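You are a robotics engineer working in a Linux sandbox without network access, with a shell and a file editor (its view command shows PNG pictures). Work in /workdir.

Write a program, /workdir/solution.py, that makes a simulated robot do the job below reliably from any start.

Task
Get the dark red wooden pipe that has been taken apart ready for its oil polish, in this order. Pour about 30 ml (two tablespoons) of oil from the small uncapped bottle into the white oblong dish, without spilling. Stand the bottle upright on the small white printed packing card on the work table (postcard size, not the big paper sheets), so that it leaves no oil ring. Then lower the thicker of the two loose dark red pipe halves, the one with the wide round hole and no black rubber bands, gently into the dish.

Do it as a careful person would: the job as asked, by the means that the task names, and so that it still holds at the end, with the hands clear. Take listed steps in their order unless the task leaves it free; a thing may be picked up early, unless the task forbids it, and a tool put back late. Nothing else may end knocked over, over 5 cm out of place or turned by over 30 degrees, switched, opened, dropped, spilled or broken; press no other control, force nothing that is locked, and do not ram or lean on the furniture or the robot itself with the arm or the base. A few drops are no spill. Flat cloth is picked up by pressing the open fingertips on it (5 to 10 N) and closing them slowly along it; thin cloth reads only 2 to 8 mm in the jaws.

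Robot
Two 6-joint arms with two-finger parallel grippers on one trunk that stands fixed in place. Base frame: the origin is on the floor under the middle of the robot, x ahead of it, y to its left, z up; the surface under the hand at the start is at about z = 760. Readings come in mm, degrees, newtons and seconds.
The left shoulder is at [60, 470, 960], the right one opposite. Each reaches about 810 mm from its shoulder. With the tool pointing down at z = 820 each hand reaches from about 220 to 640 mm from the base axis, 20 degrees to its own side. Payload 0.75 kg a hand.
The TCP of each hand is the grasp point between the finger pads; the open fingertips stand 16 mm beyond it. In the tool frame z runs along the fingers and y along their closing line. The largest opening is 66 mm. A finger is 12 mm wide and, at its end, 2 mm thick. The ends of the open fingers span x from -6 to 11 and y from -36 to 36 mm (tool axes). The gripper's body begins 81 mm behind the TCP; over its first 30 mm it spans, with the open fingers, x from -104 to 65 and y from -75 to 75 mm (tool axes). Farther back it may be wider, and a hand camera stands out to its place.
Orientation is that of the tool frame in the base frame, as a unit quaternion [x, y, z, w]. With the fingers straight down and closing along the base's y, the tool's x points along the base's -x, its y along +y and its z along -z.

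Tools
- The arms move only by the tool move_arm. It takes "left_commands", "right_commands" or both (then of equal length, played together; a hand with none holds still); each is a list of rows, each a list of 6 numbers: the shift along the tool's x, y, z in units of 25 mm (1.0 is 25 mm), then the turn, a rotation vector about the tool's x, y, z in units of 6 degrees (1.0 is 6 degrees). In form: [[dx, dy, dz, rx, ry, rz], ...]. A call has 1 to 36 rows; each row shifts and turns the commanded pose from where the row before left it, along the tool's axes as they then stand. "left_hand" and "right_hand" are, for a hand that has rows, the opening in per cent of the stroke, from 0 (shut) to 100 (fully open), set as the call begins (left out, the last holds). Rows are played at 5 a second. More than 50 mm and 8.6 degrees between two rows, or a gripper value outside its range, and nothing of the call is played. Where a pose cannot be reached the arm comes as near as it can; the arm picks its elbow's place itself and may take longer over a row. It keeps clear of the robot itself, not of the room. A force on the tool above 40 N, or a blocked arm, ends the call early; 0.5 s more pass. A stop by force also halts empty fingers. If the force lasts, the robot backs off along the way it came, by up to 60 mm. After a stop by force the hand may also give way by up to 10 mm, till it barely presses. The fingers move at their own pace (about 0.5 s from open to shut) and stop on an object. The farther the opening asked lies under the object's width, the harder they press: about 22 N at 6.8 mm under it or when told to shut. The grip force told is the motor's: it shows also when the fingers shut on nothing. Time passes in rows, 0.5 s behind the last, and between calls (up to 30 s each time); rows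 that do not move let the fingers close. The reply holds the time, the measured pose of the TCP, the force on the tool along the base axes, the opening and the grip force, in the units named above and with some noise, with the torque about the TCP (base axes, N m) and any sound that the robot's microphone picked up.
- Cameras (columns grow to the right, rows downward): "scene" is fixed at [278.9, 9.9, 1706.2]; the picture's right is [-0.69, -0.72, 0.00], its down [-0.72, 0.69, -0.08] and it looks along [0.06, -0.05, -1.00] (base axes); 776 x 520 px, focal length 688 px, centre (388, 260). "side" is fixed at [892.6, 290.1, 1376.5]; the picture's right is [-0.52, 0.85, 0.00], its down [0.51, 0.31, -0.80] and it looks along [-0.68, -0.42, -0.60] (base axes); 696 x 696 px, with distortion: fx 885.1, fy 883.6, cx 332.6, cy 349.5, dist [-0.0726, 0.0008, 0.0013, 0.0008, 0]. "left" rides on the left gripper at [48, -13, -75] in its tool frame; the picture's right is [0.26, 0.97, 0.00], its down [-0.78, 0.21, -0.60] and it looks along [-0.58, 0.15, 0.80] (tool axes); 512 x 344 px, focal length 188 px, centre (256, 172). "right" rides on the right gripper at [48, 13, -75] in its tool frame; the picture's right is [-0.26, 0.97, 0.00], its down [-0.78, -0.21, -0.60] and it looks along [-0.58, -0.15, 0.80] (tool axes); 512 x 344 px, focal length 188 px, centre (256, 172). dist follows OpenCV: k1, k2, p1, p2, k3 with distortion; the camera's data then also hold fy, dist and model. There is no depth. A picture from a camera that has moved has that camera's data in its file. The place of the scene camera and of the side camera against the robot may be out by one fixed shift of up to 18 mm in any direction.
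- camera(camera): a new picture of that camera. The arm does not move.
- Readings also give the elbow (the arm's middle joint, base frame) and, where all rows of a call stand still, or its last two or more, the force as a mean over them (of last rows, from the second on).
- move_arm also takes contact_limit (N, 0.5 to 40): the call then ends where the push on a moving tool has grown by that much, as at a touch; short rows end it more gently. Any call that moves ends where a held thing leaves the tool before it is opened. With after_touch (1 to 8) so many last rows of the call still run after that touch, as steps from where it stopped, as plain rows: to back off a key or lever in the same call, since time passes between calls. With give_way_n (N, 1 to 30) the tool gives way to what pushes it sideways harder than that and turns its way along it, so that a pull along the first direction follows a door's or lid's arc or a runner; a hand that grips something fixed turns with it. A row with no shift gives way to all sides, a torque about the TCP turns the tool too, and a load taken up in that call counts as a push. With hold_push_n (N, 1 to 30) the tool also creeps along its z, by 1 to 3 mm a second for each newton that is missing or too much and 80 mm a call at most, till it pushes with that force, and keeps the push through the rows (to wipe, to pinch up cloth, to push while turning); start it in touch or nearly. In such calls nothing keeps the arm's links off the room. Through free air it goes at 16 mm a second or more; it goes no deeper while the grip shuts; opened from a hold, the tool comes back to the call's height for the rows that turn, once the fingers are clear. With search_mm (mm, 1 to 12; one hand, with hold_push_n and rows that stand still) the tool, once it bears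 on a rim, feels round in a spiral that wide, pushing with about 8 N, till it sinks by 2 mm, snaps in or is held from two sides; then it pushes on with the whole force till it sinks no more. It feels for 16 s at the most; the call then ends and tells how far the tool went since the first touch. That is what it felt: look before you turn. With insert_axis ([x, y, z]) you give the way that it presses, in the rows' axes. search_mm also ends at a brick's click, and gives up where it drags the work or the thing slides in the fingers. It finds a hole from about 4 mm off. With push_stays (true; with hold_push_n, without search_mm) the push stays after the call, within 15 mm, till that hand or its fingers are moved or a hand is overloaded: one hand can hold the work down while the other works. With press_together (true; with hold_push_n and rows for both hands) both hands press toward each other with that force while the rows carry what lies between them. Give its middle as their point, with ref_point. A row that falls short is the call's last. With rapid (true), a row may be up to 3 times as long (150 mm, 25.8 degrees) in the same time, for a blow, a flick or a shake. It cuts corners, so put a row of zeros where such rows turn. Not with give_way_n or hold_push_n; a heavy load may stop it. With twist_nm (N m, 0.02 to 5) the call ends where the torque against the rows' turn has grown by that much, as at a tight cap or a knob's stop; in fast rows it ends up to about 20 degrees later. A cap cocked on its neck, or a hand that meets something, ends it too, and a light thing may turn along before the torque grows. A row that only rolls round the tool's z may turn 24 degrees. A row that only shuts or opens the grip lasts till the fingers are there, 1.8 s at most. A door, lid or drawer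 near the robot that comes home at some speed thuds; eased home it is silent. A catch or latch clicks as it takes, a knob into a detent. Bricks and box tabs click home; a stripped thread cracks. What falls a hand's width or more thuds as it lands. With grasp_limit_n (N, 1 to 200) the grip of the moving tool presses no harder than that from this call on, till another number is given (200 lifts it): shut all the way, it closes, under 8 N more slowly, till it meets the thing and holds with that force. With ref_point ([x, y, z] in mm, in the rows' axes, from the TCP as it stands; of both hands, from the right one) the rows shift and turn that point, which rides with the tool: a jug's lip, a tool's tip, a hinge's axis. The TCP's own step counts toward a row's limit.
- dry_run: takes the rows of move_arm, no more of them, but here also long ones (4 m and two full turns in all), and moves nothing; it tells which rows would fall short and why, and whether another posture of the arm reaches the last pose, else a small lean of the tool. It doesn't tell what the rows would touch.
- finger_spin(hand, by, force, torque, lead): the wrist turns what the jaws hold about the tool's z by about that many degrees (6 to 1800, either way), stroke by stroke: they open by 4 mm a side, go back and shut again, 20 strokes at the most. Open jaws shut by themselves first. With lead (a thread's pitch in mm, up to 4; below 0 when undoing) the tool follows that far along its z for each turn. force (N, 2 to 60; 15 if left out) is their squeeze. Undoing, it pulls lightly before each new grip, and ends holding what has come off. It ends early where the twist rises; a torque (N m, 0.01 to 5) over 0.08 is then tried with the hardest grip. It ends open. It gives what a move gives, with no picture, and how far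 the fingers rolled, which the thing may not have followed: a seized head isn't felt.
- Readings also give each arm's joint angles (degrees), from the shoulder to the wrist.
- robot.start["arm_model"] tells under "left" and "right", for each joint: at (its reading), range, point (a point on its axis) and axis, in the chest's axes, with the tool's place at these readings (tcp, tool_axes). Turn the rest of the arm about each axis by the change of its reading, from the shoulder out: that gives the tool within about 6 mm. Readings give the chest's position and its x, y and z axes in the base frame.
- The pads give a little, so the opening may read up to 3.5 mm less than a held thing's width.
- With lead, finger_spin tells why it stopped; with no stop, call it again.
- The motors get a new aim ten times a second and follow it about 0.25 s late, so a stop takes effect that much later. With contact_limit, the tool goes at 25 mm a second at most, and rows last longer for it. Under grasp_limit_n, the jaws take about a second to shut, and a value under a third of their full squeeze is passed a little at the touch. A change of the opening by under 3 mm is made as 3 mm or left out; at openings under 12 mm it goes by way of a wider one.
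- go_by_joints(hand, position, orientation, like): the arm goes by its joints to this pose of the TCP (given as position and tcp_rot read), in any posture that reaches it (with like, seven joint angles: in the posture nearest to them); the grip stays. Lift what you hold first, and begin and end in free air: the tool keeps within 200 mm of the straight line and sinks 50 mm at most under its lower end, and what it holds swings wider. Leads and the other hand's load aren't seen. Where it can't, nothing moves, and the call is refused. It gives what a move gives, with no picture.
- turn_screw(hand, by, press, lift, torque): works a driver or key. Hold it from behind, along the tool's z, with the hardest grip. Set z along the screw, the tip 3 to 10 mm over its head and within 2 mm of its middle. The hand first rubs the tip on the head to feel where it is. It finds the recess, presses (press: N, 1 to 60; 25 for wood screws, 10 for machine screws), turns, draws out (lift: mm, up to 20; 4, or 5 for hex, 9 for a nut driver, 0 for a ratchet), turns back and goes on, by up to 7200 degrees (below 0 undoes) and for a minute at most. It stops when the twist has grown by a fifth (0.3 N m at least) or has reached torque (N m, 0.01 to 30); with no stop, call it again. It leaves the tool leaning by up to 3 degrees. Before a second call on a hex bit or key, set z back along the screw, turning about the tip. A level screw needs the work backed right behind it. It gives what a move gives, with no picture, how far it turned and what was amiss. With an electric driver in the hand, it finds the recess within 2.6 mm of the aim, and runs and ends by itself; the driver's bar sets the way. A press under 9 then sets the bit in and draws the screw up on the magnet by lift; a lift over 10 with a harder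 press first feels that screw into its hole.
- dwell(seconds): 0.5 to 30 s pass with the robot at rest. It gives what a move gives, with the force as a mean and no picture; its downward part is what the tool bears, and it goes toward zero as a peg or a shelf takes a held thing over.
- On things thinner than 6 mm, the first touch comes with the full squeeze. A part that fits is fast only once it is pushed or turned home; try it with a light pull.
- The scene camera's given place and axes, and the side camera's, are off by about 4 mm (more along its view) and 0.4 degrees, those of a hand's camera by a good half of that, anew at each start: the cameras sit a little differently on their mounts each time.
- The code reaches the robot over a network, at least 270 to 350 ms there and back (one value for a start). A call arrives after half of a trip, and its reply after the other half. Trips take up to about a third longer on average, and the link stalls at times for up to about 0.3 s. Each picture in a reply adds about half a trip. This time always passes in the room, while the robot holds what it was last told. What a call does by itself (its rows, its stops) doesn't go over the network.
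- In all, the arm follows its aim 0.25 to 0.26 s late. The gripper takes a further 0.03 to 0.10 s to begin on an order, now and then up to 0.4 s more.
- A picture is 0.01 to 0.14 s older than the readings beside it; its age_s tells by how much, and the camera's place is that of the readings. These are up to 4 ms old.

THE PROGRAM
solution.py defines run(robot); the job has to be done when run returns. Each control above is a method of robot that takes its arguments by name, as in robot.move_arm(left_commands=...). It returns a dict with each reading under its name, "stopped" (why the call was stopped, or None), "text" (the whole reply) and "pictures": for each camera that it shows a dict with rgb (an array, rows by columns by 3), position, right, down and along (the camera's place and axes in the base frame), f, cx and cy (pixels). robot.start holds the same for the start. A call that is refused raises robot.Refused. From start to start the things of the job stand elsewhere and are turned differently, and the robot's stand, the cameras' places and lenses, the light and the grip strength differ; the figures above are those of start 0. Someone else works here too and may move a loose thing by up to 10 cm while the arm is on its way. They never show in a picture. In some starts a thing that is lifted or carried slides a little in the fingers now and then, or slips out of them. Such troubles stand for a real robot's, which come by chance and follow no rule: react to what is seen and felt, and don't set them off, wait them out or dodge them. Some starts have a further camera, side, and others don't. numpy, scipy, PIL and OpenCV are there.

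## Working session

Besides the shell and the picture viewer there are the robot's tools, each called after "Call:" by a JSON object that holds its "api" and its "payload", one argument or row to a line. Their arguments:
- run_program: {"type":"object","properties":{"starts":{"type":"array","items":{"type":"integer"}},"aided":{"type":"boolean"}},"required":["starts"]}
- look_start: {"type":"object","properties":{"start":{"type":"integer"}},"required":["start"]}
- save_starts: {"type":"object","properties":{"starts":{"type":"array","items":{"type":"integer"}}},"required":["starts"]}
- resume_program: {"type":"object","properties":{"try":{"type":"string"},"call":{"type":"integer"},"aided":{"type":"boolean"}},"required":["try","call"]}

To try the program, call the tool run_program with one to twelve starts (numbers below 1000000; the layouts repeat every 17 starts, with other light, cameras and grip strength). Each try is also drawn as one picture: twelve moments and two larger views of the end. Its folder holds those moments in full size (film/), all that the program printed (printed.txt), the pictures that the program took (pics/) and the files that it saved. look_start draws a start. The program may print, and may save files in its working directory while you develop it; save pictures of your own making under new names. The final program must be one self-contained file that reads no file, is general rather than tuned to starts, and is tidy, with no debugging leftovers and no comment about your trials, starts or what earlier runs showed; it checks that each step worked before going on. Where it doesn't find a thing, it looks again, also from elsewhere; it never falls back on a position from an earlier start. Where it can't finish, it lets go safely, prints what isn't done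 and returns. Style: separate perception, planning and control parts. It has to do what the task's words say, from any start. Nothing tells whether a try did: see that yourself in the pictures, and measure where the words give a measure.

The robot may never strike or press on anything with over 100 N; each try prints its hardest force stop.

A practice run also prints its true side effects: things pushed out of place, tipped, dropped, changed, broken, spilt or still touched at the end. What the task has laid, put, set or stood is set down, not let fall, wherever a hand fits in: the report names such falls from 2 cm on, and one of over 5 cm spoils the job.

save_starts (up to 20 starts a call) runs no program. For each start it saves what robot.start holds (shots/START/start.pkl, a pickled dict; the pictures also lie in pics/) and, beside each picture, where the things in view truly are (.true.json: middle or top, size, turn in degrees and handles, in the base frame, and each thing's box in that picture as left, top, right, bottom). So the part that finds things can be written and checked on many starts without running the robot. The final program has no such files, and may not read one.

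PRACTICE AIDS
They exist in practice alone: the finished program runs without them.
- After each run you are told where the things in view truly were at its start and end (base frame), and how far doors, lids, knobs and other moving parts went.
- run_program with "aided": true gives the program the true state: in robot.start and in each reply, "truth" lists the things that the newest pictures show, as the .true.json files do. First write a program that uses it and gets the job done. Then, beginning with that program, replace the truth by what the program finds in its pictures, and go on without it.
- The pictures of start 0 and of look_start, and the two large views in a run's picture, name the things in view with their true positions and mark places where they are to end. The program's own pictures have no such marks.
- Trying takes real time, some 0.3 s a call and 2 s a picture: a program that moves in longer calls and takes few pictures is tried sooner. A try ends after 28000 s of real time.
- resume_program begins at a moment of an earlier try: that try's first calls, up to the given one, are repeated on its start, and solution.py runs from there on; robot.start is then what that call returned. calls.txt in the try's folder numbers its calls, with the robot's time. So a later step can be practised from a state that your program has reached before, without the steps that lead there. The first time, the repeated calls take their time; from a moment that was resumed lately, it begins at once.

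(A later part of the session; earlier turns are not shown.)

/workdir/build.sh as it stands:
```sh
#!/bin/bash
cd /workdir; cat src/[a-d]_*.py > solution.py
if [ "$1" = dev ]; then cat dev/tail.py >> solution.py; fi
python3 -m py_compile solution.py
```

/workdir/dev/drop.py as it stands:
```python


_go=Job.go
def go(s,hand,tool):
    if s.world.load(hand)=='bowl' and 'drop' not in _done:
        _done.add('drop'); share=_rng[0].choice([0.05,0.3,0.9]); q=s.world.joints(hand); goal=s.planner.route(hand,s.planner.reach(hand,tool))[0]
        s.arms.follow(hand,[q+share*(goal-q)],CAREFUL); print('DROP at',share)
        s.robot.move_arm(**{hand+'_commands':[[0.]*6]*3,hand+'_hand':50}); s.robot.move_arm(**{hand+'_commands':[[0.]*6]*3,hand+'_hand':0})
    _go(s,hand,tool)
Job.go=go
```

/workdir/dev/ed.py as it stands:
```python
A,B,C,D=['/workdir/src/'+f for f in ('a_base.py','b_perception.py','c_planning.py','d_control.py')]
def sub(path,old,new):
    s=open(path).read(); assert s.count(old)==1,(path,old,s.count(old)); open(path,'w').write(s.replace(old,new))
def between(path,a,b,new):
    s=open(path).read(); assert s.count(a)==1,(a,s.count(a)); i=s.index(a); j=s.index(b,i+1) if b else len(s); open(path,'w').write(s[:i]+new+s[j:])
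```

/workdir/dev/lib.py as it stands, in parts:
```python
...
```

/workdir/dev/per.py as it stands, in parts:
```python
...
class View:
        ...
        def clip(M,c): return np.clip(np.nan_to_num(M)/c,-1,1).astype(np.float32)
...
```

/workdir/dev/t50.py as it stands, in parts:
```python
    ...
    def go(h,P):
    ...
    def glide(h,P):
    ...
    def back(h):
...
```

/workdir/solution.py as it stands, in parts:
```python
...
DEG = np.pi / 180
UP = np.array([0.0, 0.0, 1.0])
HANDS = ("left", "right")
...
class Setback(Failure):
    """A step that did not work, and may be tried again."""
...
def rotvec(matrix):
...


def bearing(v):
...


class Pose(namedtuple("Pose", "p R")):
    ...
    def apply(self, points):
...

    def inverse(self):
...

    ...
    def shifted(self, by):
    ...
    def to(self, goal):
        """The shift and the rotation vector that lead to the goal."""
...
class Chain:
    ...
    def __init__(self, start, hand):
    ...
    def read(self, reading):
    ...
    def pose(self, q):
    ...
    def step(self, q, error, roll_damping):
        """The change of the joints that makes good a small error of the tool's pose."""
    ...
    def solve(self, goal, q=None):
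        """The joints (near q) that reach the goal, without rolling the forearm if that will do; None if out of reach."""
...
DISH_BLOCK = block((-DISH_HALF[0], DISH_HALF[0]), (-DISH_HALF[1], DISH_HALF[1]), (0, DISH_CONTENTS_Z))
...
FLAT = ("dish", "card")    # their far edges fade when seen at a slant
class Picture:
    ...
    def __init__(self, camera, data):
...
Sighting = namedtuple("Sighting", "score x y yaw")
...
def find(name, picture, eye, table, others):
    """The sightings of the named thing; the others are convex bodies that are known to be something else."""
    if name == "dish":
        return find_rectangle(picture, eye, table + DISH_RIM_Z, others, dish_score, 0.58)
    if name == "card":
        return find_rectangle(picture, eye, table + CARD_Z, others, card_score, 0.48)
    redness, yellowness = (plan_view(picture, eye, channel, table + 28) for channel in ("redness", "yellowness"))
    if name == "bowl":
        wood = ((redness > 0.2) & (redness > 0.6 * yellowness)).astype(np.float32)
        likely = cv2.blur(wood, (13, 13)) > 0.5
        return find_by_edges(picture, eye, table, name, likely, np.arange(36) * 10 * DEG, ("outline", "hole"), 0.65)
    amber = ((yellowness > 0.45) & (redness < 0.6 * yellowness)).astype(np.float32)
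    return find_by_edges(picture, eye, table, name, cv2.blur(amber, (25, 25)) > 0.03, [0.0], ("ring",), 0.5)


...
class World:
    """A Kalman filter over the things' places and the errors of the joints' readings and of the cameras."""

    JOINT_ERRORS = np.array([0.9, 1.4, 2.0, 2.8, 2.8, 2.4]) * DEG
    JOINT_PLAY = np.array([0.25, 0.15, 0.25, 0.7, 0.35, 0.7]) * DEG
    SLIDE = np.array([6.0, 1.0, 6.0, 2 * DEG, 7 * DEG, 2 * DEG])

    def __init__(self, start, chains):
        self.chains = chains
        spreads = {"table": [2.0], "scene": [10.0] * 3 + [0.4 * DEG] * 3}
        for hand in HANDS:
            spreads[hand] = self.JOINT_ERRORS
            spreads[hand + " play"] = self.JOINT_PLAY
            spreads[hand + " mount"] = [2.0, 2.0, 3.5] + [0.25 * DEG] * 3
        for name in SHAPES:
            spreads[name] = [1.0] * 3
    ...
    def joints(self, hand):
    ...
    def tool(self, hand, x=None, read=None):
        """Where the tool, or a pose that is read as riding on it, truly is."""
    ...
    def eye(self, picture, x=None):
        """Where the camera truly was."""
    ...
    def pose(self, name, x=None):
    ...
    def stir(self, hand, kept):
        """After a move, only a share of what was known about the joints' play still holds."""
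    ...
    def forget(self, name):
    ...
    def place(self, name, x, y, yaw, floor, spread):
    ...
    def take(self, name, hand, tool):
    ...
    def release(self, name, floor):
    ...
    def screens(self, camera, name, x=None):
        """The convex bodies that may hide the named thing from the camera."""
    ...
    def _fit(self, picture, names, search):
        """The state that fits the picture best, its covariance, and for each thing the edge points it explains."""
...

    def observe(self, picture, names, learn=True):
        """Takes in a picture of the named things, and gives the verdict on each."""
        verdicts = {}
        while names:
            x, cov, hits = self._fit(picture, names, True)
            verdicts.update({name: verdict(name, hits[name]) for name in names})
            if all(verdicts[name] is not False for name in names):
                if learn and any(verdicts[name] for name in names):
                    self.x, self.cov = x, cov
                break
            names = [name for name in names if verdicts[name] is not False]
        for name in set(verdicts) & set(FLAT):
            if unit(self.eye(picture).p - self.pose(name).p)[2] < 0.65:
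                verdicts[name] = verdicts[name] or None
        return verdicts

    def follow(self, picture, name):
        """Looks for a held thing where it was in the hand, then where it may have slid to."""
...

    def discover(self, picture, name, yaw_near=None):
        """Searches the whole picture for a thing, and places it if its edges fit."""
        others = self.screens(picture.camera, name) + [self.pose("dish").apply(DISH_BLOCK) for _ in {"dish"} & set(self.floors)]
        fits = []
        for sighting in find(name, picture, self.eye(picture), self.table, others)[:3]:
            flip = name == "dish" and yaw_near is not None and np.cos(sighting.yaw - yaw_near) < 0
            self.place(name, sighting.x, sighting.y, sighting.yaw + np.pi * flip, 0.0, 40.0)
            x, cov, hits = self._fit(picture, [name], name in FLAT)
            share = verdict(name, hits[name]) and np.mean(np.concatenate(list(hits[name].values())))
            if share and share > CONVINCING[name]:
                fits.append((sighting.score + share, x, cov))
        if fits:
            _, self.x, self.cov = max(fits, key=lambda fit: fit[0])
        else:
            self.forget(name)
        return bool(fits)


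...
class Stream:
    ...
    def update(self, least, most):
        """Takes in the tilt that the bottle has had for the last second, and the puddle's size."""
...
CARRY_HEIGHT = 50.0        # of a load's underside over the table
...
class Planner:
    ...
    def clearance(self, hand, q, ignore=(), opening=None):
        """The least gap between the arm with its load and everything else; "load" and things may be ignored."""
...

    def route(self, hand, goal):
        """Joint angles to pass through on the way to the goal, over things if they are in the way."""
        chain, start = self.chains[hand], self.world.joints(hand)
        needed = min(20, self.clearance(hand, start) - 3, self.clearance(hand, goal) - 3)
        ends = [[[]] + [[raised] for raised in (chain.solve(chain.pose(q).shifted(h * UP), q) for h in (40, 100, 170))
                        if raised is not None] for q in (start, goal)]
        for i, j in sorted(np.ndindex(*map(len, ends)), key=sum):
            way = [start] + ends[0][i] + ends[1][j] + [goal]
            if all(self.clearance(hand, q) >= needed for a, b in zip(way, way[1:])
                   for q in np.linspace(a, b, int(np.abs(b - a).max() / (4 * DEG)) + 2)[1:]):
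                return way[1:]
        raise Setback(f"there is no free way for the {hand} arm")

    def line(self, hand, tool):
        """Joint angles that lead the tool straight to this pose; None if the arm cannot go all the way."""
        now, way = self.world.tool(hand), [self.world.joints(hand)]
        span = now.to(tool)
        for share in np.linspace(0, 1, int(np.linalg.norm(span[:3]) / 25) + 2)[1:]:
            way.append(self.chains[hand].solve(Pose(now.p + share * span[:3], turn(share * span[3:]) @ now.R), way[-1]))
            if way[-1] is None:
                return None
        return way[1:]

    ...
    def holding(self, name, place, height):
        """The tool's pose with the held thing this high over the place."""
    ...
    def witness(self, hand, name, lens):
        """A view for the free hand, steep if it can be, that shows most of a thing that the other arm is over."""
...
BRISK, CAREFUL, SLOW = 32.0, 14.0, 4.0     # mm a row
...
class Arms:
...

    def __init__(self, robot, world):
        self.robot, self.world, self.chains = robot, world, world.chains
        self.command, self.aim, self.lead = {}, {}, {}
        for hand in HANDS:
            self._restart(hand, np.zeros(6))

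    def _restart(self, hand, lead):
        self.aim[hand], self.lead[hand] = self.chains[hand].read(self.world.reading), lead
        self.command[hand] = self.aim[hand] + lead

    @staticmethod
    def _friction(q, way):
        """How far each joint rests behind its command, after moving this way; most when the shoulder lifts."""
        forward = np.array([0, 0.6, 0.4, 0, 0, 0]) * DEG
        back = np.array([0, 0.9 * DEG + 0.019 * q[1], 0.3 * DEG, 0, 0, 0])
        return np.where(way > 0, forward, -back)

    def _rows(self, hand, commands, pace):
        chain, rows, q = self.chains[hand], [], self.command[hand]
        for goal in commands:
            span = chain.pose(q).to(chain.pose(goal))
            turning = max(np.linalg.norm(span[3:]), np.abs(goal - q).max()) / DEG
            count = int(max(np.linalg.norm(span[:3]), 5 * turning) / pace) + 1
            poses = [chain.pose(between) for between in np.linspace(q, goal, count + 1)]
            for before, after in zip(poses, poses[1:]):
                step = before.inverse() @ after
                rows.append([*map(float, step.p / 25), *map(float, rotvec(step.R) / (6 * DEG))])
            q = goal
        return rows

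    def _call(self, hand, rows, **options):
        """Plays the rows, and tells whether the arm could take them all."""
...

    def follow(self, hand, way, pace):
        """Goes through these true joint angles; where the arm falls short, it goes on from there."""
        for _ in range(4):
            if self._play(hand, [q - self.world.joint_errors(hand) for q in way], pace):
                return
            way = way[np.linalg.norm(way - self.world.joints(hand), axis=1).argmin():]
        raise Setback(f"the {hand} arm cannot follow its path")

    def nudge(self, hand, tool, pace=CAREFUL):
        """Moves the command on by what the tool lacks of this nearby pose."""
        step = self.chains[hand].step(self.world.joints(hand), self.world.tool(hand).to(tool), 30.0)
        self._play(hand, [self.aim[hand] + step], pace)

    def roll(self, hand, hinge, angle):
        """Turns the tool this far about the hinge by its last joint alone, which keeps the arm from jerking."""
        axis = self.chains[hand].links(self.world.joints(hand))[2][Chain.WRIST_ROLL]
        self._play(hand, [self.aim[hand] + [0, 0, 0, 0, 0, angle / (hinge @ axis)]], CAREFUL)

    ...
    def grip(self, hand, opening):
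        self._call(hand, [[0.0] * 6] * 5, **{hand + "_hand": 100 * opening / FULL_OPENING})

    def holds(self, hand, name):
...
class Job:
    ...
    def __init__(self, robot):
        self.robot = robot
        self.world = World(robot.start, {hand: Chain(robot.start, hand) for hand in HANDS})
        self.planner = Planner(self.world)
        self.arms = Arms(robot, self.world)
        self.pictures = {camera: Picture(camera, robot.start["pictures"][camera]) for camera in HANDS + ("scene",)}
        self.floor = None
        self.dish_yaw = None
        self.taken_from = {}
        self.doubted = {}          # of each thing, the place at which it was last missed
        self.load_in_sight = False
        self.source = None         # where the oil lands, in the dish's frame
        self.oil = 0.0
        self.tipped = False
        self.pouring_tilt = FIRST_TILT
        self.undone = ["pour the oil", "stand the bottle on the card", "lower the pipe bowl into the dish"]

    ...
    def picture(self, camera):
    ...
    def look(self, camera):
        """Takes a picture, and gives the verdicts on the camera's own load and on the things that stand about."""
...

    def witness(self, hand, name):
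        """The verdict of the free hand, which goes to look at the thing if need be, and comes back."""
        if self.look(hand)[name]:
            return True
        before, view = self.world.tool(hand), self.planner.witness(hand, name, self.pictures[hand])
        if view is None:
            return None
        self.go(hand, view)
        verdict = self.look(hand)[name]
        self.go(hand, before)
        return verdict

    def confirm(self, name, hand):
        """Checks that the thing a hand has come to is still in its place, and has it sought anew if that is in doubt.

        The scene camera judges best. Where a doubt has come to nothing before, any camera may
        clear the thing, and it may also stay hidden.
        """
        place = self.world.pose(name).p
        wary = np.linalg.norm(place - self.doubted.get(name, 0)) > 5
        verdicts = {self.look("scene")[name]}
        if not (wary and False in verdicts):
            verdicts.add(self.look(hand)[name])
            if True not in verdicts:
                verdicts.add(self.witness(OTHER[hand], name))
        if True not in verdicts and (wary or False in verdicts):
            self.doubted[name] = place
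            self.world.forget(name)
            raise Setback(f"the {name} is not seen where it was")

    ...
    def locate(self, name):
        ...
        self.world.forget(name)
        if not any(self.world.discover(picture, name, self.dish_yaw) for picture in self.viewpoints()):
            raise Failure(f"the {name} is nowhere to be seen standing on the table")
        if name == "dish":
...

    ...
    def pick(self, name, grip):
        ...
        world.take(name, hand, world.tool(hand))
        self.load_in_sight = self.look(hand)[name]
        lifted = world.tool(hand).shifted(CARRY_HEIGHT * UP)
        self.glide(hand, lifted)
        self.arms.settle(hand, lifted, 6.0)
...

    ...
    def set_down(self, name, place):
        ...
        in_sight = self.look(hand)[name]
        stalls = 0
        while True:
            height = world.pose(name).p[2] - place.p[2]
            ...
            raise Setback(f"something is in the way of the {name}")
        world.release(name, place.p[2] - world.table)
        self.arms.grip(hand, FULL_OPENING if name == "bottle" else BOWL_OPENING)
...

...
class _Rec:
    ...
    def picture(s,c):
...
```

```bash
cd /workdir/dev && rm -rf /tmp/src_028 && cp -r ../src /tmp/src_028 && cat > e70.py <<'E'
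from ed import *
# 1. command tracked call by call
between(D,'''    def __init__(self, robot, world):
        self.robot, self.world, self.chains''','''    @staticmethod
    def _friction''','''    def __init__(self, robot, world):
        self.robot, self.world, self.chains = robot, world, world.chains
        self.command = {hand: self.chains[hand].read(world.reading) for hand in HANDS}
        self.lead = {hand: np.zeros(6) for hand in HANDS}      # of the command over the reading that it aims at

    def _aim(self, hand):
        return self.command[hand] - self.lead[hand]

''')
between(D,'''    def _rows(self, hand, commands, pace):''','''    def follow(self, hand, way, pace):''','''    def _call(self, hand, commands, **options):
        """Plays one row for each of these joint commands, and tells whether the arm could take them all."""
        poses = [self.chains[hand].pose(q) for q in [self.command[hand], *commands]]
        steps = [before.inverse() @ after for before, after in zip(poses, poses[1:])]
        rows = np.round([[*step.p / 25, *rotvec(step.R) / (6 * DEG)] for step in steps], 6).tolist()
        reply = self.world.reading = self.robot.move_arm(**{hand + "_commands": rows}, **options)
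        complete = not reply["stopped"] and "out of reach" not in reply["text"]
        if reply["stopped"]:
            self.lead[hand] = np.zeros(6)
        self.command[hand] = commands[-1] if complete else self.chains[hand].read(reply) + self.lead[hand]
        load = self.world.load(hand)
        if load and not self.holds(hand, load):
            self.world.forget(load)
            raise Setback(f"the {load} slipped out of the fingers")
        if reply["stopped"]:
            raise Setback(f"the {hand} arm was stopped: {reply['stopped']}")
        return complete

    def _play(self, hand, aims, pace):
        chain, commands = self.chains[hand], [self.command[hand]]
        for aim in aims:
            way = aim - (commands[-1] - self.lead[hand])
            self.lead[hand] = np.where(np.abs(way) > 0.2 * DEG, self._friction(aim, way), self.lead[hand])
            q, goal = commands[-1], aim + self.lead[hand]
            span = chain.pose(q).to(chain.pose(goal))
            turning = max(np.linalg.norm(span[3:]), np.abs(goal - q).max()) / DEG
            commands += list(np.linspace(q, goal, int(max(np.linalg.norm(span[:3]), 5 * turning) / pace) + 2)[1:])
        commands = commands[1:] + commands[-1:]
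        self.world.stir(hand, 0.2 if len(commands) > 6 else 0.7)
        return all(self._call(hand, commands[first:first + 36]) for first in range(0, len(commands), 36))

''')
sub(D,"self._play(hand, [self.aim[hand] + step], pace)","self._play(hand, [self._aim(hand) + step], pace)")
sub(D,"self._play(hand, [self.aim[hand] + [0,","self._play(hand, [self._aim(hand) + [0,")
sub(D,"self._call(hand, [[0.0] * 6] * 5, ","self._call(hand, [self.command[hand]] * 5, ")
# 2. set_down lifts before it gives up; graded clearance
between(D,'''        stalls = 0
        while True:''','''        world.release(name''','''        stalls, height = 0, world.pose(name).p[2] - place.p[2]
        while stalls < (2 if height < 5 else 5) and height > -15:
            self.arms.nudge(hand, self.planner.holding(name, place, height - np.clip(height - 7, 2.5, 8)), SLOW)
            before, height = height, world.pose(name).p[2] - place.p[2]
            stalls = stalls + 1 if before - height < 0.8 else 0
        if height <= -15 or (in_sight and height > 12):
            self.glide(hand, self.planner.holding(name, place, CARRY_HEIGHT))
            raise Setback(f"the {name} does not come to stand at the height it should")
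''')
between(C,'''    def route(self, hand, goal):''','''    def line(self, hand, tool):''','''    def route(self, hand, goal):
        """Joint angles to pass through on the way to the goal, over things if they are in the way.

        An end that lies close to something is left with a widening gap, if that can be done.
        """
        chain, start = self.chains[hand], self.world.joints(hand)
        ends = [(chain.pose(q).p, self.clearance(hand, q) - 3) for q in (start, goal)]
        lifts = [[[]] + [[raised] for raised in (chain.solve(chain.pose(q).shifted(h * UP), q) for h in (40, 100, 170))
                         if raised is not None] for q in (start, goal)]

        def is_clear(q, widening):
            needed = min(gap + widening * np.linalg.norm(chain.pose(q).p - place) for place, gap in ends)
            return self.clearance(hand, q) >= min(20, needed)

        for widening, (i, j) in itertools.product((0.25, 0), sorted(np.ndindex(*map(len, lifts)), key=sum)):
            way = [start] + lifts[0][i] + lifts[1][j] + [goal]
            if all(is_clear(q, widening) for a, b in zip(way, way[1:])
                   for q in np.linspace(a, b, int(np.abs(b - a).max() / (4 * DEG)) + 2)[1:]):
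                return way[1:]
        raise Setback(f"there is no free way for the {hand} arm")

''')
# 3. strict witness; local search
between(B,'''    def observe(self, picture, names, learn=True):''','''        for name in set(verdicts) & set(FLAT):''','''    def observe(self, picture, names, learn=True):
        """Gives the verdict on each of the named things, and takes the picture in.

        If it is only to check and not to learn, a fit that strains what is known proves nothing.
        """
        verdicts = {}
        while names:
            x, cov, hits = self._fit(picture, names, True)
            verdicts.update({name: verdict(name, hits[name]) for name in names})
            if all(verdicts[name] is not False for name in names):
                if learn and any(verdicts[name] for name in names):
                    self.x, self.cov = x, cov
                elif (x - self.x) @ np.linalg.solve(self.cov, x - self.x) > self.STRAIN ** 2:
                    verdicts.update(dict.fromkeys(names))
                break
            names = [name for name in names if verdicts[name] is not False]
''')
sub(B,'''    SLIDE = np.array([6.0, 1.0, 6.0, 2 * DEG, 7 * DEG, 2 * DEG])
''','''    SLIDE = np.array([6.0, 1.0, 6.0, 2 * DEG, 7 * DEG, 2 * DEG])
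    STRAIN = 3.5           # standard deviations
''')
between(B,'''    def discover(self, picture, name, yaw_near=None):''','''            self.place(name, sighting.x''','''    def discover(self, picture, name):
        """Searches the whole picture for a thing, a flat one also round its last place, and places it if its edges fit."""
        others = self.screens(picture.camera, name) + [self.pose("dish").apply(DISH_BLOCK) for _ in {"dish"} & set(self.floors)]
        last, fits = Sighting(0, *self.x[self.slot[name]]), []
        for sighting in find(name, picture, self.eye(picture), self.table, others)[:3] + [last] * (name in FLAT):
            flip = name in FLAT and np.cos(sighting.yaw - last.yaw) < 0
''')
sub(D,'''        self.dish_yaw = None
''','')
sub(D,'''self.world.discover(picture, name, self.dish_yaw)''','self.world.discover(picture, name)')
sub(D,'''        if name == "dish":
            self.dish_yaw = bearing(self.world.pose(name).R[:, 0])
''','')
between(D,'''    def witness(self, hand, name):''','''    def confirm(self''','''    def witness(self, hand, name):
        """The verdict of the free hand, which goes to look at the thing if need be, and comes back."""
        def judge():
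            return self.world.observe(self.picture(hand), list(self.world.floors), learn=False)[name]

        if judge():
            return True
        before, view = self.world.tool(hand), self.planner.witness(hand, name, self.pictures[hand])
        if view is None:
            return None
        self.go(hand, view)
        verdict = judge()
        self.go(hand, before)
        return verdict

''')
# 4. slides count from where the closed fingers hold the thing
sub(D,'''        self.load_in_sight = self.look(hand)[name]
        lifted''','''        self.load_in_sight = self.look(hand)[name]
        world.take(name, hand, world.tool(hand))       # slides count from where the closed fingers have put it
        lifted''')
E
python3 e70.py && cd .. && ./build.sh dev && grep -n "self.aim\|_restart\|dish_yaw" solution.py dev/t50.py; cat dev/t50.py
```

```text
"""planner stress: one thing displaced by up to 100 mm"""
from lib import *
def setq(w,h,q):
    P=w.chains[h].pose(q); j=np.zeros(7); j[w.chains[h].moving]=np.degrees(q)
    w.reading={**w.reading,h+'_joint angles':j,h+'_position':P.p,h+'_tcp_rot':Rotation.from_matrix(P.R).as_quat()}
def width(w,h,v): w.reading={**w.reading,h+'_grip_width':v}
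def foot(n,P):
    half={'dish':DISH_HALF,'card':CARD_HALF,'bowl':(23,20),'bottle':(23,23)}[n]
    return ((P.p[0],P.p[1]),(2*half[0]+8,2*half[1]+8),np.degrees(bearing(P.R[:,0])))
d0,T0=shot(3)
for s in map(int,sys.argv[1:]):
    r=np.random.default_rng(s); d,T=shot(102+s%17); w=World(d,{h:Chain(d,h) for h in HANDS}); pl=Planner(w); t0=time.time()
    for n in NAMES: w.place(n,*T[n]['centre'][:2],T[n]['yaw']*DEG,0.,1)
    mv=['bottle','card','dish','bowl'][s%4] if s>=17 else None
    while mv:
        a=r.uniform(0,7); sh=r.uniform(60,100)*np.array([np.cos(a),np.sin(a)]); w.place(mv,*(T[mv]['centre'][:2]+sh),T[mv]['yaw']*DEG+r.uniform(-.3,.3),0.,1)
        if cv2.boxPoints(foot(mv,w.pose(mv)))[:,0].min()>225 and all(cv2.rotatedRectangleIntersection(foot(mv,w.pose(mv)),foot(o,w.pose(o)))[0]==0 for o in NAMES if o!=mv): break
    info=[]; Q=[]
    def go(h,P):
        way=pl.route(h,pl.reach(h,P)); setq(w,h,way[-1]); Q.extend(way)
    def glide(h,P):
        way=pl.line(h,P)
        if way is None: raise Setback('line')
        jump=np.abs(np.diff([w.joints(h)]+way,axis=0)).max()/DEG
        if jump>25: info.append(f'JUMP {jump:.0f}@{stage}')
        setq(w,h,way[-1]); Q.extend(way)
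    def back(h):
        t=w.tool(h)
        for i,g in enumerate((backed_off(t,100),backed_off(t,50),t.shifted(100*UP))):
            if pl.line(h,g): glide(h,g); info.append(f'back{i}') if i else 0; return
        info.append('NOBACK')
    try:
        stage='rest'; [go(h,pl.rest(h)) for h in HANDS]
        w0=World(d0,w.chains); w0.place('dish',*T0['dish']['centre'][:2],T0['dish']['yaw']*DEG,0.,12); p0=Picture('scene',d0['pictures']['scene']); w0.observe(p0,['dish'])
        fl=DishFloor(w0,p0); fl.world=w; sc=Picture('scene',d['pictures']['scene'])
        info.append(str([len(list(pl.views(h,w.pose('dish').p))) for h in HANDS]+[len(list(pl.search_views(h))) for h in HANDS]) if not mv else '')
        stage='grip'; t1=time.time(); g=pl.bottle_grip(fl); info.append(f'[{time.time()-t1:.0f}s]'); h=g.hand; o=OTHER[h]; tool=w.pose('bottle')@g.tool; info.append(f"{h} pitch {np.degrees(np.arcsin(-g.tool.R[2,2])):.0f} gap {pl.approach_gap('bottle',g):.0f}")
        go(h,backed_off(tool,100)); glide(h,backed_off(tool,50)); glide(h,tool); w.take('bottle',h,w.tool(h)); width(w,h,43); glide(h,tool.shifted(50*UP))
        stage='rest with bottle'; q=w.joints(h); go(h,pl.rest(h)); setq(w,h,q)
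        stage='pour'; t1=time.time(); p,v=pl.pour(fl,{'scene':sc,o:Picture(o,d['pictures'][o])}); info.append(f'[{time.time()-t1:.0f}s] {p.spot[0]} side {p.side} pitch {p.pitch/DEG:.0f}')
        v=v or pl.rest(o); go(o,v); go(h,pl.pouring(p,0)); setq(w,h,pl.reach(h,pl.pouring(p,85*DEG)))
        a=fl.in_view(sc,w.eye(sc),w.screens('scene','dish')); lens=Picture(o,d['pictures'][o]); b=fl.in_view(lens,v@w.mounts[o],w.screens(o,'dish')); info.append(f'h {p.height} see {(a|b)[fl.floor].mean():.2f}')
        setq(w,h,pl.reach(h,pl.pouring(p,0)))
        stage='card'; go(o,pl.rest(o)); go(h,pl.holding('bottle',pl.bottle_place(),50)); glide(h,pl.holding('bottle',pl.bottle_place(),0)); info.append(f"gap {pl.clearance(h,w.joints(h),ignore=('load','card')):.0f}"); w.release('bottle',2); width(w,h,66); back(h); go(h,pl.rest(h))
        stage='bowl'; gb=pl.bowl_grip(fl); pb=pl.bowl_place(gb,fl); hb=gb.hand; tool=w.pose('bowl')@gb.tool; info.append(f"{hb} gap {pl.approach_gap('bowl',gb):.0f}")
        go(hb,backed_off(tool,100)); glide(hb,backed_off(tool,50)); width(w,hb,47); glide(hb,tool); w.take('bowl',hb,w.tool(hb)); width(w,hb,25); glide(hb,tool.shifted(50*UP))
        stage='dish'; go(hb,pl.holding('bowl',w.pose('dish')@pb[1],50)); glide(hb,pl.holding('bowl',w.pose('dish')@pb[1],0)); w.release('bowl',4); width(w,hb,47); back(hb); go(hb,pl.rest(hb))
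    except Failure as e: info.append(f'FAIL@{stage}: {e}')
    Q=np.degrees(Q); print(s,mv,mv and (T[mv]['centre'][:2]+sh).round(),' '.join(info),f'elbow {Q[:,2].min():.0f}..{Q[:,2].max():.0f} roll {np.abs(Q[:,3]).max():.0f}',flush=True)
```

```bash
cd /workdir/dev && (python3 t50.py 0 2 4 6 8 10 12 14 16 2>&1 | cut -c1-230 > /tmp/o1 & python3 t50.py 1 3 5 7 9 11 13 15 2>&1 | cut -c1-230 > /tmp/o2; wait; cat /tmp/o1 /tmp/o2)
```

```text
0 None None [4, 3, 5, 5] [0s] right pitch 30 gap 31 [11s] -61.0 side -1 pitch 18 h 88 see 0.77 gap 33 left gap 5 elbow 54..155 roll 27
2 None None [4, 3, 5, 5] [4s] right pitch 30 gap 27 [13s] -7.0 side -1 pitch 28 h 88 see 0.72 gap 33 left gap 7 elbow 72..155 roll 0
4 None None [4, 3, 5, 5] [1s] right pitch 30 gap 31 [10s] -61.0 side -1 pitch 28 h 88 see 0.72 gap 33 left gap 7 elbow 79..155 roll 92
6 None None [4, 3, 5, 5] [2s] right pitch 30 gap 31 [11s] -61.0 side -1 pitch 28 h 88 see 0.69 gap 33 left gap 7 elbow 79..155 roll 92
8 None None [4, 3, 5, 5] [2s] right pitch 30 gap 31 [12s] -61.0 side -1 pitch 28 h 97 see 0.70 gap 33 left gap 7 elbow 62..155 roll 89
10 None None [4, 3, 5, 5] [0s] right pitch 30 gap 31 [12s] -61.0 side -1 pitch 18 h 88 see 0.78 gap 33 left gap 7 elbow 50..155 roll 0
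12 None None [4, 3, 5, 5] [2s] right pitch 30 gap 31 [11s] -61.0 side -1 pitch 28 h 88 see 0.70 gap 33 left gap 7 elbow 79..155 roll 92
14 None None [4, 3, 5, 5] [0s] right pitch 30 gap 28 [12s] -61.0 side -1 pitch 28 h 88 see 0.69 gap 33 left gap 7 elbow 52..155 roll 38
16 None None [4, 3, 5, 5] [4s] right pitch 30 gap 29 [11s] -7.0 side -1 pitch 28 h 88 see 0.72 gap 33 left gap 7 elbow 72..155 roll 38
1 None None [4, 3, 5, 5] [1s] right pitch 30 gap 25 [13s] -61.0 side -1 pitch 18 h 106 see 0.62 gap 33 left gap 3 elbow 58..155 roll 0
3 None None [4, 3, 5, 5] [1s] right pitch 30 gap 31 [10s] -61.0 side -1 pitch 18 h 106 see 0.70 gap 33 left gap 7 elbow 58..155 roll 0
5 None None [4, 3, 5, 5] [0s] right pitch 30 gap 29 [8s] -61.0 side -1 pitch 28 h 88 see 0.69 gap 33 left gap 7 elbow 70..155 roll 39
7 None None [4, 3, 5, 5] [2s] right pitch 30 gap 24 [11s] -61.0 side -1 pitch 18 h 106 see 0.71 gap 33 left gap 7 elbow 58..155 roll 38
9 None None [4, 3, 5, 5] [0s] right pitch 30 gap 31 [10s] -61.0 side -1 pitch 28 h 88 see 0.73 gap 33 left gap 6 elbow 42..158 roll 11
11 None None [4, 3, 5, 5] [2s] right pitch 30 gap 31 [13s] -61.0 side -1 pitch 28 h 88 see 0.77 gap 33 left gap 7 elbow 44..155 roll 88
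13 None None [4, 4, 5, 5] [0s] right pitch 30 gap 27 [9s] -61.0 side -1 pitch 28 h 88 see 0.70 gap 33 left gap 7 elbow 61..158 roll 0
15 None None [4, 3, 5, 5] [1s] right pitch 30 gap 21 [12s] -7.0 side -1 pitch 18 h 106 see 0.72 gap 33 left gap 7 elbow 75..155 roll 38
```

```bash
cd /workdir && ./build.sh dev && cat dev/inject.py dev/drop.py >> solution.py && python3 -m py_compile solution.py
```

```text
(no output)
```

Call:
{"api": "run_program", "payload": {
  "starts": [326,333,335,341,344,348]
}}

```text
start 326: the program ran to its end; ended at 511 s after 210 calls; force stops 0; side effects: none; picture: runs/029_start326/film.png
truly, at the start (base frame, mm): bottle of mineral oil middle [395.0, -150.0, 821.0], turned -90.0 degrees; oblong dish middle [485.0, 60.0, 768.0], turned -90.0 degrees; packing card middle [515.0, -160.0, 761.0], turned -90.0 degrees; padauk pipe bowl middle [360.0, 40.0, 777.0], turned -90.0 degrees; padauk pipe stem middle [507.0, 26.0, 775.0], turned 84.0 degrees; pat of beeswax middle [472.0, -22.0, 768.0], turned -127.0 degrees; blue polishing cloth middle [537.0, 82.0, 772.0], its own corners [[508.0, 103.0, 767.0], [517.0, 55.0, 770.0], [563.0, 63.0, 764.0], [558.0, 111.0, 767.0]], 94% lying open; bloodwood pipe stem middle [679.0, 187.0, 794.0], turned -27.0 degrees; rubber ring middle [680.0, 170.0, 785.0]; bloodwood pipe bowl middle [679.0, 187.0, 778.0], turned -27.0 degrees; lid middle [540.0, -300.0, 767.0], turned -90.0 degrees
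truly, at the end (base frame, mm): bottle of mineral oil middle [516.0, -160.0, 823.0], turned -100.0 degrees; oblong dish middle [485.0, 60.0, 768.0], turned -90.0 degrees; packing card middle [515.0, -160.0, 761.0], turned -90.0 degrees; padauk pipe bowl middle [366.0, 45.0, 777.0], turned -21.0 degrees; lid middle [540.0, -300.0, 767.0], turned -90.0 degrees
SHOVE bottle [16.  2.] 2
Trying again, as the bottle is not seen where it was.
SHOVE dish1 [ 4. 16.] -10
Trying again, as the dish is not seen where it was.
The dish holds about 30 ml of oil.
SHOVE card [-49.  81.] 3
Trying again, as the card is not seen where it was.
SHOVE bowl [-31. -51.] -11
Trying again, as the bowl is not seen where it was.
SHOVE dish2 [-4. 40.] -7
DROP at 0.3
Trying again, as the bowl slipped out of the fingers.
Stopped, as there is no way to take the pipe bowl to the dish. Not done: lower the pipe bowl into the dish.

start 333: the program ran to its end; ended at 466 s after 211 calls; force stops 0; side effects: none; picture: runs/029_start333/film.png
truly, at the start (base frame, mm): bottle of mineral oil middle [379.0, -66.0, 821.0], turned -38.0 degrees; oblong dish middle [449.0, 112.0, 768.0], turned 92.0 degrees; packing card middle [465.0, -110.0, 761.0], turned -90.0 degrees; padauk pipe bowl middle [310.0, 90.0, 777.0], turned -90.0 degrees; blue polishing cloth middle [398.0, 87.0, 772.0], its own corners [[428.0, 68.0, 767.0], [417.0, 115.0, 770.0], [372.0, 106.0, 764.0], [378.0, 58.0, 767.0]], 93% lying open; lid middle [490.0, -250.0, 767.0], turned -90.0 degrees; padauk pipe stem middle [426.0, 145.0, 775.0], turned -94.0 degrees; pat of beeswax middle [458.0, 194.0, 768.0], turned 55.0 degrees; paper towel middle [665.0, 35.0, 760.0], its own corners [[525.0, 285.0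, 761.0], [525.0, -215.0, 762.0], [805.0, -215.0, 763.0], [805.0, 285.0, 760.0]], 100% lying open
truly, at the end (base frame, mm): bottle of mineral oil middle [466.0, -108.0, 823.0], turned -44.0 degrees; oblong dish middle [449.0, 112.0, 768.0], turned 93.0 degrees; packing card middle [465.0, -110.0, 761.0], turned -90.0 degrees; padauk pipe bowl middle [459.0, 47.0, 782.0], turned -43.0 degrees; lid middle [490.0, -250.0, 767.0], turned -90.0 degrees; pat of beeswax middle [458.0, 194.0, 768.0], turned 55.0 degrees; padauk pipe stem middle [425.0, 147.0, 775.0], turned -94.0 degrees; bloodwood pipe stem middle [629.0, 237.0, 794.0], turned -27.0 degrees; blue polishing cloth middle [399.0, 88.0, 770.0], its own corners [[427.0, 68.0, 766.0], [416.0, 116.0, 766.0], [375.0, 107.0, 763.0], [381.0, 59.0, 766.0]], 88% lying open; bloodwood pipe bowl middle [629.0, 237.0, 778.0], turned -27.0 degrees; bar of buffing compound middle [670.0, -390.0, 771.0], turned -76.0 degrees
SHOVE bottle [ 1. 25.] 3
Trying again, as the bottle is not seen where it was.
SHOVE dish1 [-6. 15.] -14
Trying again, as the dish is not seen where it was.
The dish holds about 30 ml of oil.
SHOVE card [  2. -25.] 4
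Trying again, as the card is not seen where it was.
SHOVE bowl [-16.   2.] -6
Trying again, as the bowl is not seen where it was.
SHOVE dish2 [-28.  53.] -9
DROP at 0.9
Trying again, as the bowl slipped out of the fingers.
The job is done.

start 335: the program ran to its end; ended at 466 s after 201 calls; force stops 0; side effects: none; picture: runs/029_start335/film.png
truly, at the start (base frame, mm): bottle of mineral oil middle [295.0, -150.0, 821.0], turned -90.0 degrees; oblong dish middle [385.0, 60.0, 768.0], turned -90.0 degrees; packing card middle [415.0, -160.0, 761.0], turned -90.0 degrees; padauk pipe bowl middle [260.0, 40.0, 777.0], turned -90.0 degrees; blue polishing cloth middle [437.0, 82.0, 772.0], its own corners [[408.0, 103.0, 767.0], [417.0, 55.0, 770.0], [463.0, 63.0, 764.0], [458.0, 111.0, 767.0]], 94% lying open; padauk pipe stem middle [407.0, 25.0, 775.0], turned 84.0 degrees; pat of beeswax middle [372.0, -22.0, 768.0], turned -127.0 degrees; lid middle [440.0, -300.0, 767.0], turned -90.0 degrees; bloodwood pipe stem middle [579.0, 187.0, 794.0], turned -27.0 degrees; rubber ring middle [580.0, 170.0, 785.0]; bloodwood pipe bowl middle [579.0, 187.0, 778.0], turned -27.0 degrees; walnut pipe stem middle [641.0, 163.0, 795.0], turned -35.0 degrees; rubber ring middle [640.0, 147.0, 785.0]; walnut pipe bowl middle [641.0, 163.0, 779.0], turned -35.0 degrees; paper towel middle [615.0, -15.0, 760.0], its own corners [[475.0, 235.0, 761.0], [475.0, -265.0, 762.0], [755.0, -265.0, 763.0], [755.0, 235.0, 760.0]], 100% lying open; maple pipe stem middle [686.0, 144.0, 794.0], turned -28.0 degrees
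truly, at the end (base frame, mm): bottle of mineral oil middle [418.0, -161.0, 823.0], turned -139.0 degrees; oblong dish middle [385.0, 60.0, 768.0], turned -90.0 degrees; packing card middle [415.0, -160.0, 761.0], turned -90.0 degrees; padauk pipe bowl middle [382.0, 127.0, 782.0], turned 150.0 degrees; lid middle [440.0, -300.0, 767.0], turned -90.0 degrees; bloodwood pipe stem middle [579.0, 187.0, 794.0], turned -27.0 degrees; bar of buffing compound middle [620.0, -440.0, 771.0], turned -76.0 degrees; lid middle [635.0, -325.0, 780.0], turned -78.0 degrees; bloodwood pipe bowl middle [579.0, 187.0, 778.0], turned -27.0 degrees; rubber ring middle [580.0, 170.0, 785.0]; oak pipe stem middle [665.0, 425.0, 776.0], turned 7.0 degrees; tin of paste wax middle [635.0, -325.0, 770.0], turned -78.0 degrees; blue polishing cloth middle [437.0, 82.0, 771.0], its own corners [[408.0, 103.0, 766.0], [418.0, 55.0, 766.0], [461.0, 63.0, 763.0], [456.0, 111.0, 766.0]], 91% lying open; left eye shield of the buffer middle [752.0, -450.0, 954.0], turned to -0.0 degrees (shut 0.0, open 95.0); oak pipe bowl middle [677.0, 475.0, 782.0], turned 3.0 degrees; yellow rag middle [601.0, -586.0, 762.0], its own corners [[531.0, -533.0, 762.0], [546.0, -654.0, 761.0], [667.0, -635.0, 765.0], [648.0, -517.0, 763.0]], 95% lying open
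truly, parts that move: left eye shield of the buffer turns from 0 (shut) to 95 (open) degrees: -0 at the start, -0 to -0 on the way, -0 at the end
SHOVE bottle [-13.  -9.] 1
Trying again, as the bottle is not seen where it was.
SHOVE dish1 [41. 86.] 5
Trying again, as the right arm cannot reach far enough.
The dish holds about 31 ml of oil.
SHOVE card [ 15. -20.] -10
Trying again, as the card is not seen where it was.
SHOVE bowl [ 41. -86.] 10
Trying again, as the bowl is not seen where it was.
SHOVE dish2 [-33. -89.] 3
DROP at 0.05
Trying again, as the bowl slipped out of the fingers.
The job is done.

start 341: the program ran to its end; ended at 546 s after 244 calls; force stops 0; side effects: none; picture: runs/029_start341/film.png
truly, at the start (base frame, mm): bottle of mineral oil middle [348.0, -78.0, 821.0], turned -72.0 degrees; oblong dish middle [402.0, 112.0, 768.0], turned -90.0 degrees; packing card middle [455.0, -76.0, 761.0], turned 2.0 degrees; padauk pipe bowl middle [310.0, 90.0, 777.0], turned -90.0 degrees; pat of beeswax middle [389.0, 30.0, 768.0], turned -128.0 degrees; padauk pipe stem middle [424.0, 77.0, 775.0], turned 83.0 degrees; blue polishing cloth middle [454.0, 134.0, 772.0], its own corners [[425.0, 155.0, 767.0], [434.0, 107.0, 770.0], [480.0, 115.0, 764.0], [475.0, 163.0, 767.0]], 93% lying open; lid middle [490.0, -250.0, 767.0], turned -90.0 degrees; paper towel middle [665.0, 35.0, 760.0], its own corners [[525.0, 285.0, 761.0], [525.0, -215.0, 762.0], [805.0, -215.0, 763.0], [805.0, 285.0, 760.0]], 100% lying open; bloodwood pipe stem middle [629.0, 237.0, 794.0], turned -27.0 degrees; rubber ring middle [630.0, 220.0, 785.0]; bloodwood pipe bowl middle [629.0, 237.0, 778.0], turned -27.0 degrees; lid middle [685.0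, -275.0, 780.0], turned -78.0 degrees; tin of paste wax middle [685.0, -275.0, 770.0], turned -78.0 degrees
truly, at the end (base frame, mm): bottle of mineral oil middle [455.0, -74.0, 823.0], turned -79.0 degrees; oblong dish middle [402.0, 112.0, 768.0], turned -90.0 degrees; packing card middle [455.0, -76.0, 761.0], turned 2.0 degrees; padauk pipe bowl middle [394.0, 179.0, 782.0], turned 165.0 degrees; lid middle [490.0, -250.0, 767.0], turned -90.0 degrees; blue polishing cloth middle [454.0, 134.0, 771.0], its own corners [[425.0, 155.0, 766.0], [435.0, 107.0, 766.0], [478.0, 115.0, 763.0], [473.0, 163.0, 765.0]], 90% lying open; bloodwood pipe stem middle [629.0, 237.0, 794.0], turned -27.0 degrees; bar of buffing compound middle [670.0, -390.0, 771.0], turned -76.0 degrees; padauk pipe stem middle [424.0, 77.0, 775.0], turned 83.0 degrees; bloodwood pipe bowl middle [629.0, 237.0, 778.0], turned -27.0 degrees; yellow rag middle [651.0, -536.0, 762.0], its own corners [[581.0, -482.0, 762.0], [596.0, -604.0, 761.0], [717.0, -585.0, 765.0], [699.0, -467.0, 763.0]], 95% lying open
truly, parts that move: wheels of the buffer turns from 0 (shut) to 360 (open) degrees: 0 at the start, 0 to 0 on the way, 0 at the end
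SHOVE bottle [ 16. -58.] 5
Trying again, as the bottle is not seen where it was.
SHOVE dish1 [60. -6.] -14
Trying again, as the dish is not seen where it was.
The dish holds about 31 ml of oil.
SHOVE card [-2. 16.] -9
SHOVE bowl [  0. -95.] -5
Trying again, as the bowl is not seen where it was.
SHOVE dish2 [-60.  -1.] 3
DROP at 0.05
Trying again, as the bowl slipped out of the fingers.
The job is done.

start 344: the program ran to its end; ended at 509 s after 206 calls; force stops 0; side effects: none; picture: runs/029_start344/film.png
truly, at the start (base frame, mm): bottle of mineral oil middle [295.0, -150.0, 821.0], turned -90.0 degrees; oblong dish middle [385.0, 60.0, 768.0], turned -90.0 degrees; packing card middle [415.0, -160.0, 761.0], turned -90.0 degrees; padauk pipe bowl middle [260.0, 40.0, 777.0], turned -90.0 degrees; blue polishing cloth middle [437.0, 82.0, 772.0], its own corners [[408.0, 103.0, 767.0], [417.0, 55.0, 770.0], [463.0, 63.0, 764.0], [458.0, 111.0, 767.0]], 94% lying open; padauk pipe stem middle [407.0, 25.0, 775.0], turned 84.0 degrees; pat of beeswax middle [372.0, -22.0, 768.0], turned -127.0 degrees; lid middle [440.0, -300.0, 767.0], turned -90.0 degrees; bloodwood pipe stem middle [579.0, 187.0, 794.0], turned -27.0 degrees; bloodwood pipe bowl middle [579.0, 187.0, 778.0], turned -27.0 degrees; walnut pipe stem middle [641.0, 163.0, 795.0], turned -35.0 degrees; walnut pipe bowl middle [641.0, 163.0, 779.0], turned -35.0 degrees; paper towel middle [615.0, -15.0, 760.0], its own corners [[475.0, 235.0, 761.0], [475.0, -265.0, 762.0], [755.0, -265.0, 763.0], [755.0, 235.0, 760.0]], 100% lying open; maple pipe stem middle [686.0, 144.0, 794.0], turned -28.0 degrees; order list middle [656.0, 218.0, 761.0], its own corners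 [[510.0, 317.0, 760.0], [524.0, 102.0, 761.0], [802.0, 119.0, 760.0], [788.0, 335.0, 760.0]], 100% lying open; rubber ring middle [659.0, -64.0, 762.0]
truly, at the end (base frame, mm): bottle of mineral oil middle [425.0, -146.0, 823.0], turned -138.0 degrees; oblong dish middle [385.0, 60.0, 768.0], turned -90.0 degrees; packing card middle [415.0, -160.0, 761.0], turned -90.0 degrees; padauk pipe bowl middle [382.0, 124.0, 782.0], turned 120.0 degrees; lid middle [440.0, -300.0, 767.0], turned -90.0 degrees; bar of buffing compound middle [620.0, -440.0, 771.0], turned -76.0 degrees; bloodwood pipe stem middle [579.0, 187.0, 794.0], turned -27.0 degrees; lid middle [635.0, -325.0, 780.0], turned -78.0 degrees; tin of paste wax middle [635.0, -325.0, 770.0], turned -78.0 degrees; bloodwood pipe bowl middle [579.0, 187.0, 778.0], turned -27.0 degrees; left eye shield of the buffer middle [752.0, -450.0, 954.0], turned to -0.0 degrees (shut 0.0, open 95.0); oak pipe stem middle [665.0, 425.0, 776.0], turned 7.0 degrees; blue polishing cloth middle [437.0, 82.0, 771.0], its own corners [[408.0, 103.0, 766.0], [418.0, 55.0, 766.0], [461.0, 63.0, 763.0], [456.0, 111.0, 766.0]], 91% lying open; oak pipe bowl middle [677.0, 475.0, 782.0], turned 3.0 degrees; yellow rag middle [601.0, -586.0, 762.0], its own corners [[531.0, -533.0, 762.0], [546.0, -654.0, 761.0], [667.0, -635.0, 765.0], [648.0, -517.0, 763.0]], 95% lying open
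truly, parts that move: left eye shield of the buffer turns from 0 (shut) to 95 (open) degrees: -0 at the start, -0 to -0 on the way, -0 at the end
SHOVE bottle [16. -2.] -13
Trying again, as the bottle is not seen where it was.
SHOVE dish1 [10. 12.] 1
Trying again, as the dish is not seen where it was.
The dish holds about 30 ml of oil.
SHOVE card [ 9. 14.] 1
SHOVE bowl [ -6. -95.] 6
Trying again, as the bowl is not seen where it was.
SHOVE dish2 [-19.  16.] -3
DROP at 0.05
Trying again, as the bowl slipped out of the fingers.
The job is done.

start 348: the program ran to its end; ended at 511 s after 213 calls; force stops 0; side effects: none; picture: runs/029_start348/film.png
truly, at the start (base frame, mm): bottle of mineral oil middle [295.0, -100.0, 821.0], turned -90.0 degrees; oblong dish middle [385.0, 110.0, 768.0], turned -90.0 degrees; packing card middle [415.0, -110.0, 761.0], turned -90.0 degrees; padauk pipe bowl middle [260.0, 90.0, 777.0], turned -90.0 degrees; lid middle [440.0, -250.0, 767.0], turned -90.0 degrees; pat of beeswax middle [372.0, 28.0, 768.0], turned -127.0 degrees; bloodwood pipe stem middle [579.0, 237.0, 794.0], turned -27.0 degrees; blue polishing cloth middle [437.0, 132.0, 772.0], its own corners [[408.0, 153.0, 767.0], [417.0, 105.0, 770.0], [463.0, 113.0, 764.0], [458.0, 161.0, 767.0]], 94% lying open; rubber ring middle [580.0, 220.0, 785.0]; bloodwood pipe bowl middle [579.0, 237.0, 778.0], turned -27.0 degrees; padauk pipe stem middle [407.0, 75.0, 775.0], turned 84.0 degrees; walnut pipe stem middle [641.0, 213.0, 795.0], turned -35.0 degrees; rubber ring middle [640.0, 197.0, 785.0]; walnut pipe bowl middle [641.0, 213.0, 779.0], turned -35.0 degrees; lid middle [635.0, -275.0, 780.0], turned -78.0 degrees; tin of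 paste wax middle [635.0, -275.0, 770.0], turned -78.0 degrees
truly, at the end (base frame, mm): bottle of mineral oil middle [417.0, -110.0, 823.0], turned -125.0 degrees; oblong dish middle [385.0, 110.0, 768.0], turned -90.0 degrees; packing card middle [415.0, -110.0, 761.0], turned -90.0 degrees; padauk pipe bowl middle [381.0, 176.0, 782.0], turned 134.0 degrees; lid middle [440.0, -250.0, 767.0], turned -90.0 degrees; bloodwood pipe stem middle [579.0, 237.0, 794.0], turned -27.0 degrees; blue polishing cloth middle [437.0, 132.0, 771.0], its own corners [[408.0, 153.0, 766.0], [418.0, 105.0, 766.0], [461.0, 113.0, 763.0], [456.0, 161.0, 766.0]], 91% lying open; bloodwood pipe bowl middle [579.0, 237.0, 778.0], turned -27.0 degrees; rubber ring middle [580.0, 220.0, 785.0]; bar of buffing compound middle [620.0, -390.0, 771.0], turned -76.0 degrees; yellow rag middle [601.0, -536.0, 762.0], its own corners [[531.0, -483.0, 762.0], [546.0, -604.0, 761.0], [667.0, -585.0, 765.0], [648.0, -467.0, 763.0]], 95% lying open; lid middle [635.0, -275.0, 780.0], turned -78.0 degrees; padauk pipe stem middle [407.0, 76.0, 775.0], turned 84.0 degrees; left eye shield of the buffer middle [752.0, -400.0, 954.0], turned to -0.0 degrees (shut 0.0, open 95.0); tin of paste wax middle [635.0, -275.0, 770.0], turned -78.0 degrees; walnut pipe stem middle [641.0, 213.0, 795.0], turned -35.0 degrees
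truly, parts that move: left eye shield of the buffer turns from 0 (shut) to 95 (open) degrees: -0 at the start, -0 to -0 on the way, -0 at the end; wheels of the buffer turns from 0 (shut) to 360 (open) degrees: 0 at the start, 0 to 0 on the way, 0 at the end
SHOVE bottle [-11. -22.] -5
Trying again, as the bottle is not seen where it was.
SHOVE dish1 [ 42. -85.] -12
Trying again, as the dish is not seen where it was.
The dish holds about 30 ml of oil.
SHOVE card [38. 87.] -4
Trying again, as the card is not seen where it was.
SHOVE bowl [ -8. -14.] 13
Trying again, as the bowl is not seen where it was.
SHOVE dish2 [-7. 24.] 1
DROP at 0.9
Trying again, as the bowl slipped out of the fingers.
The job is done.
```

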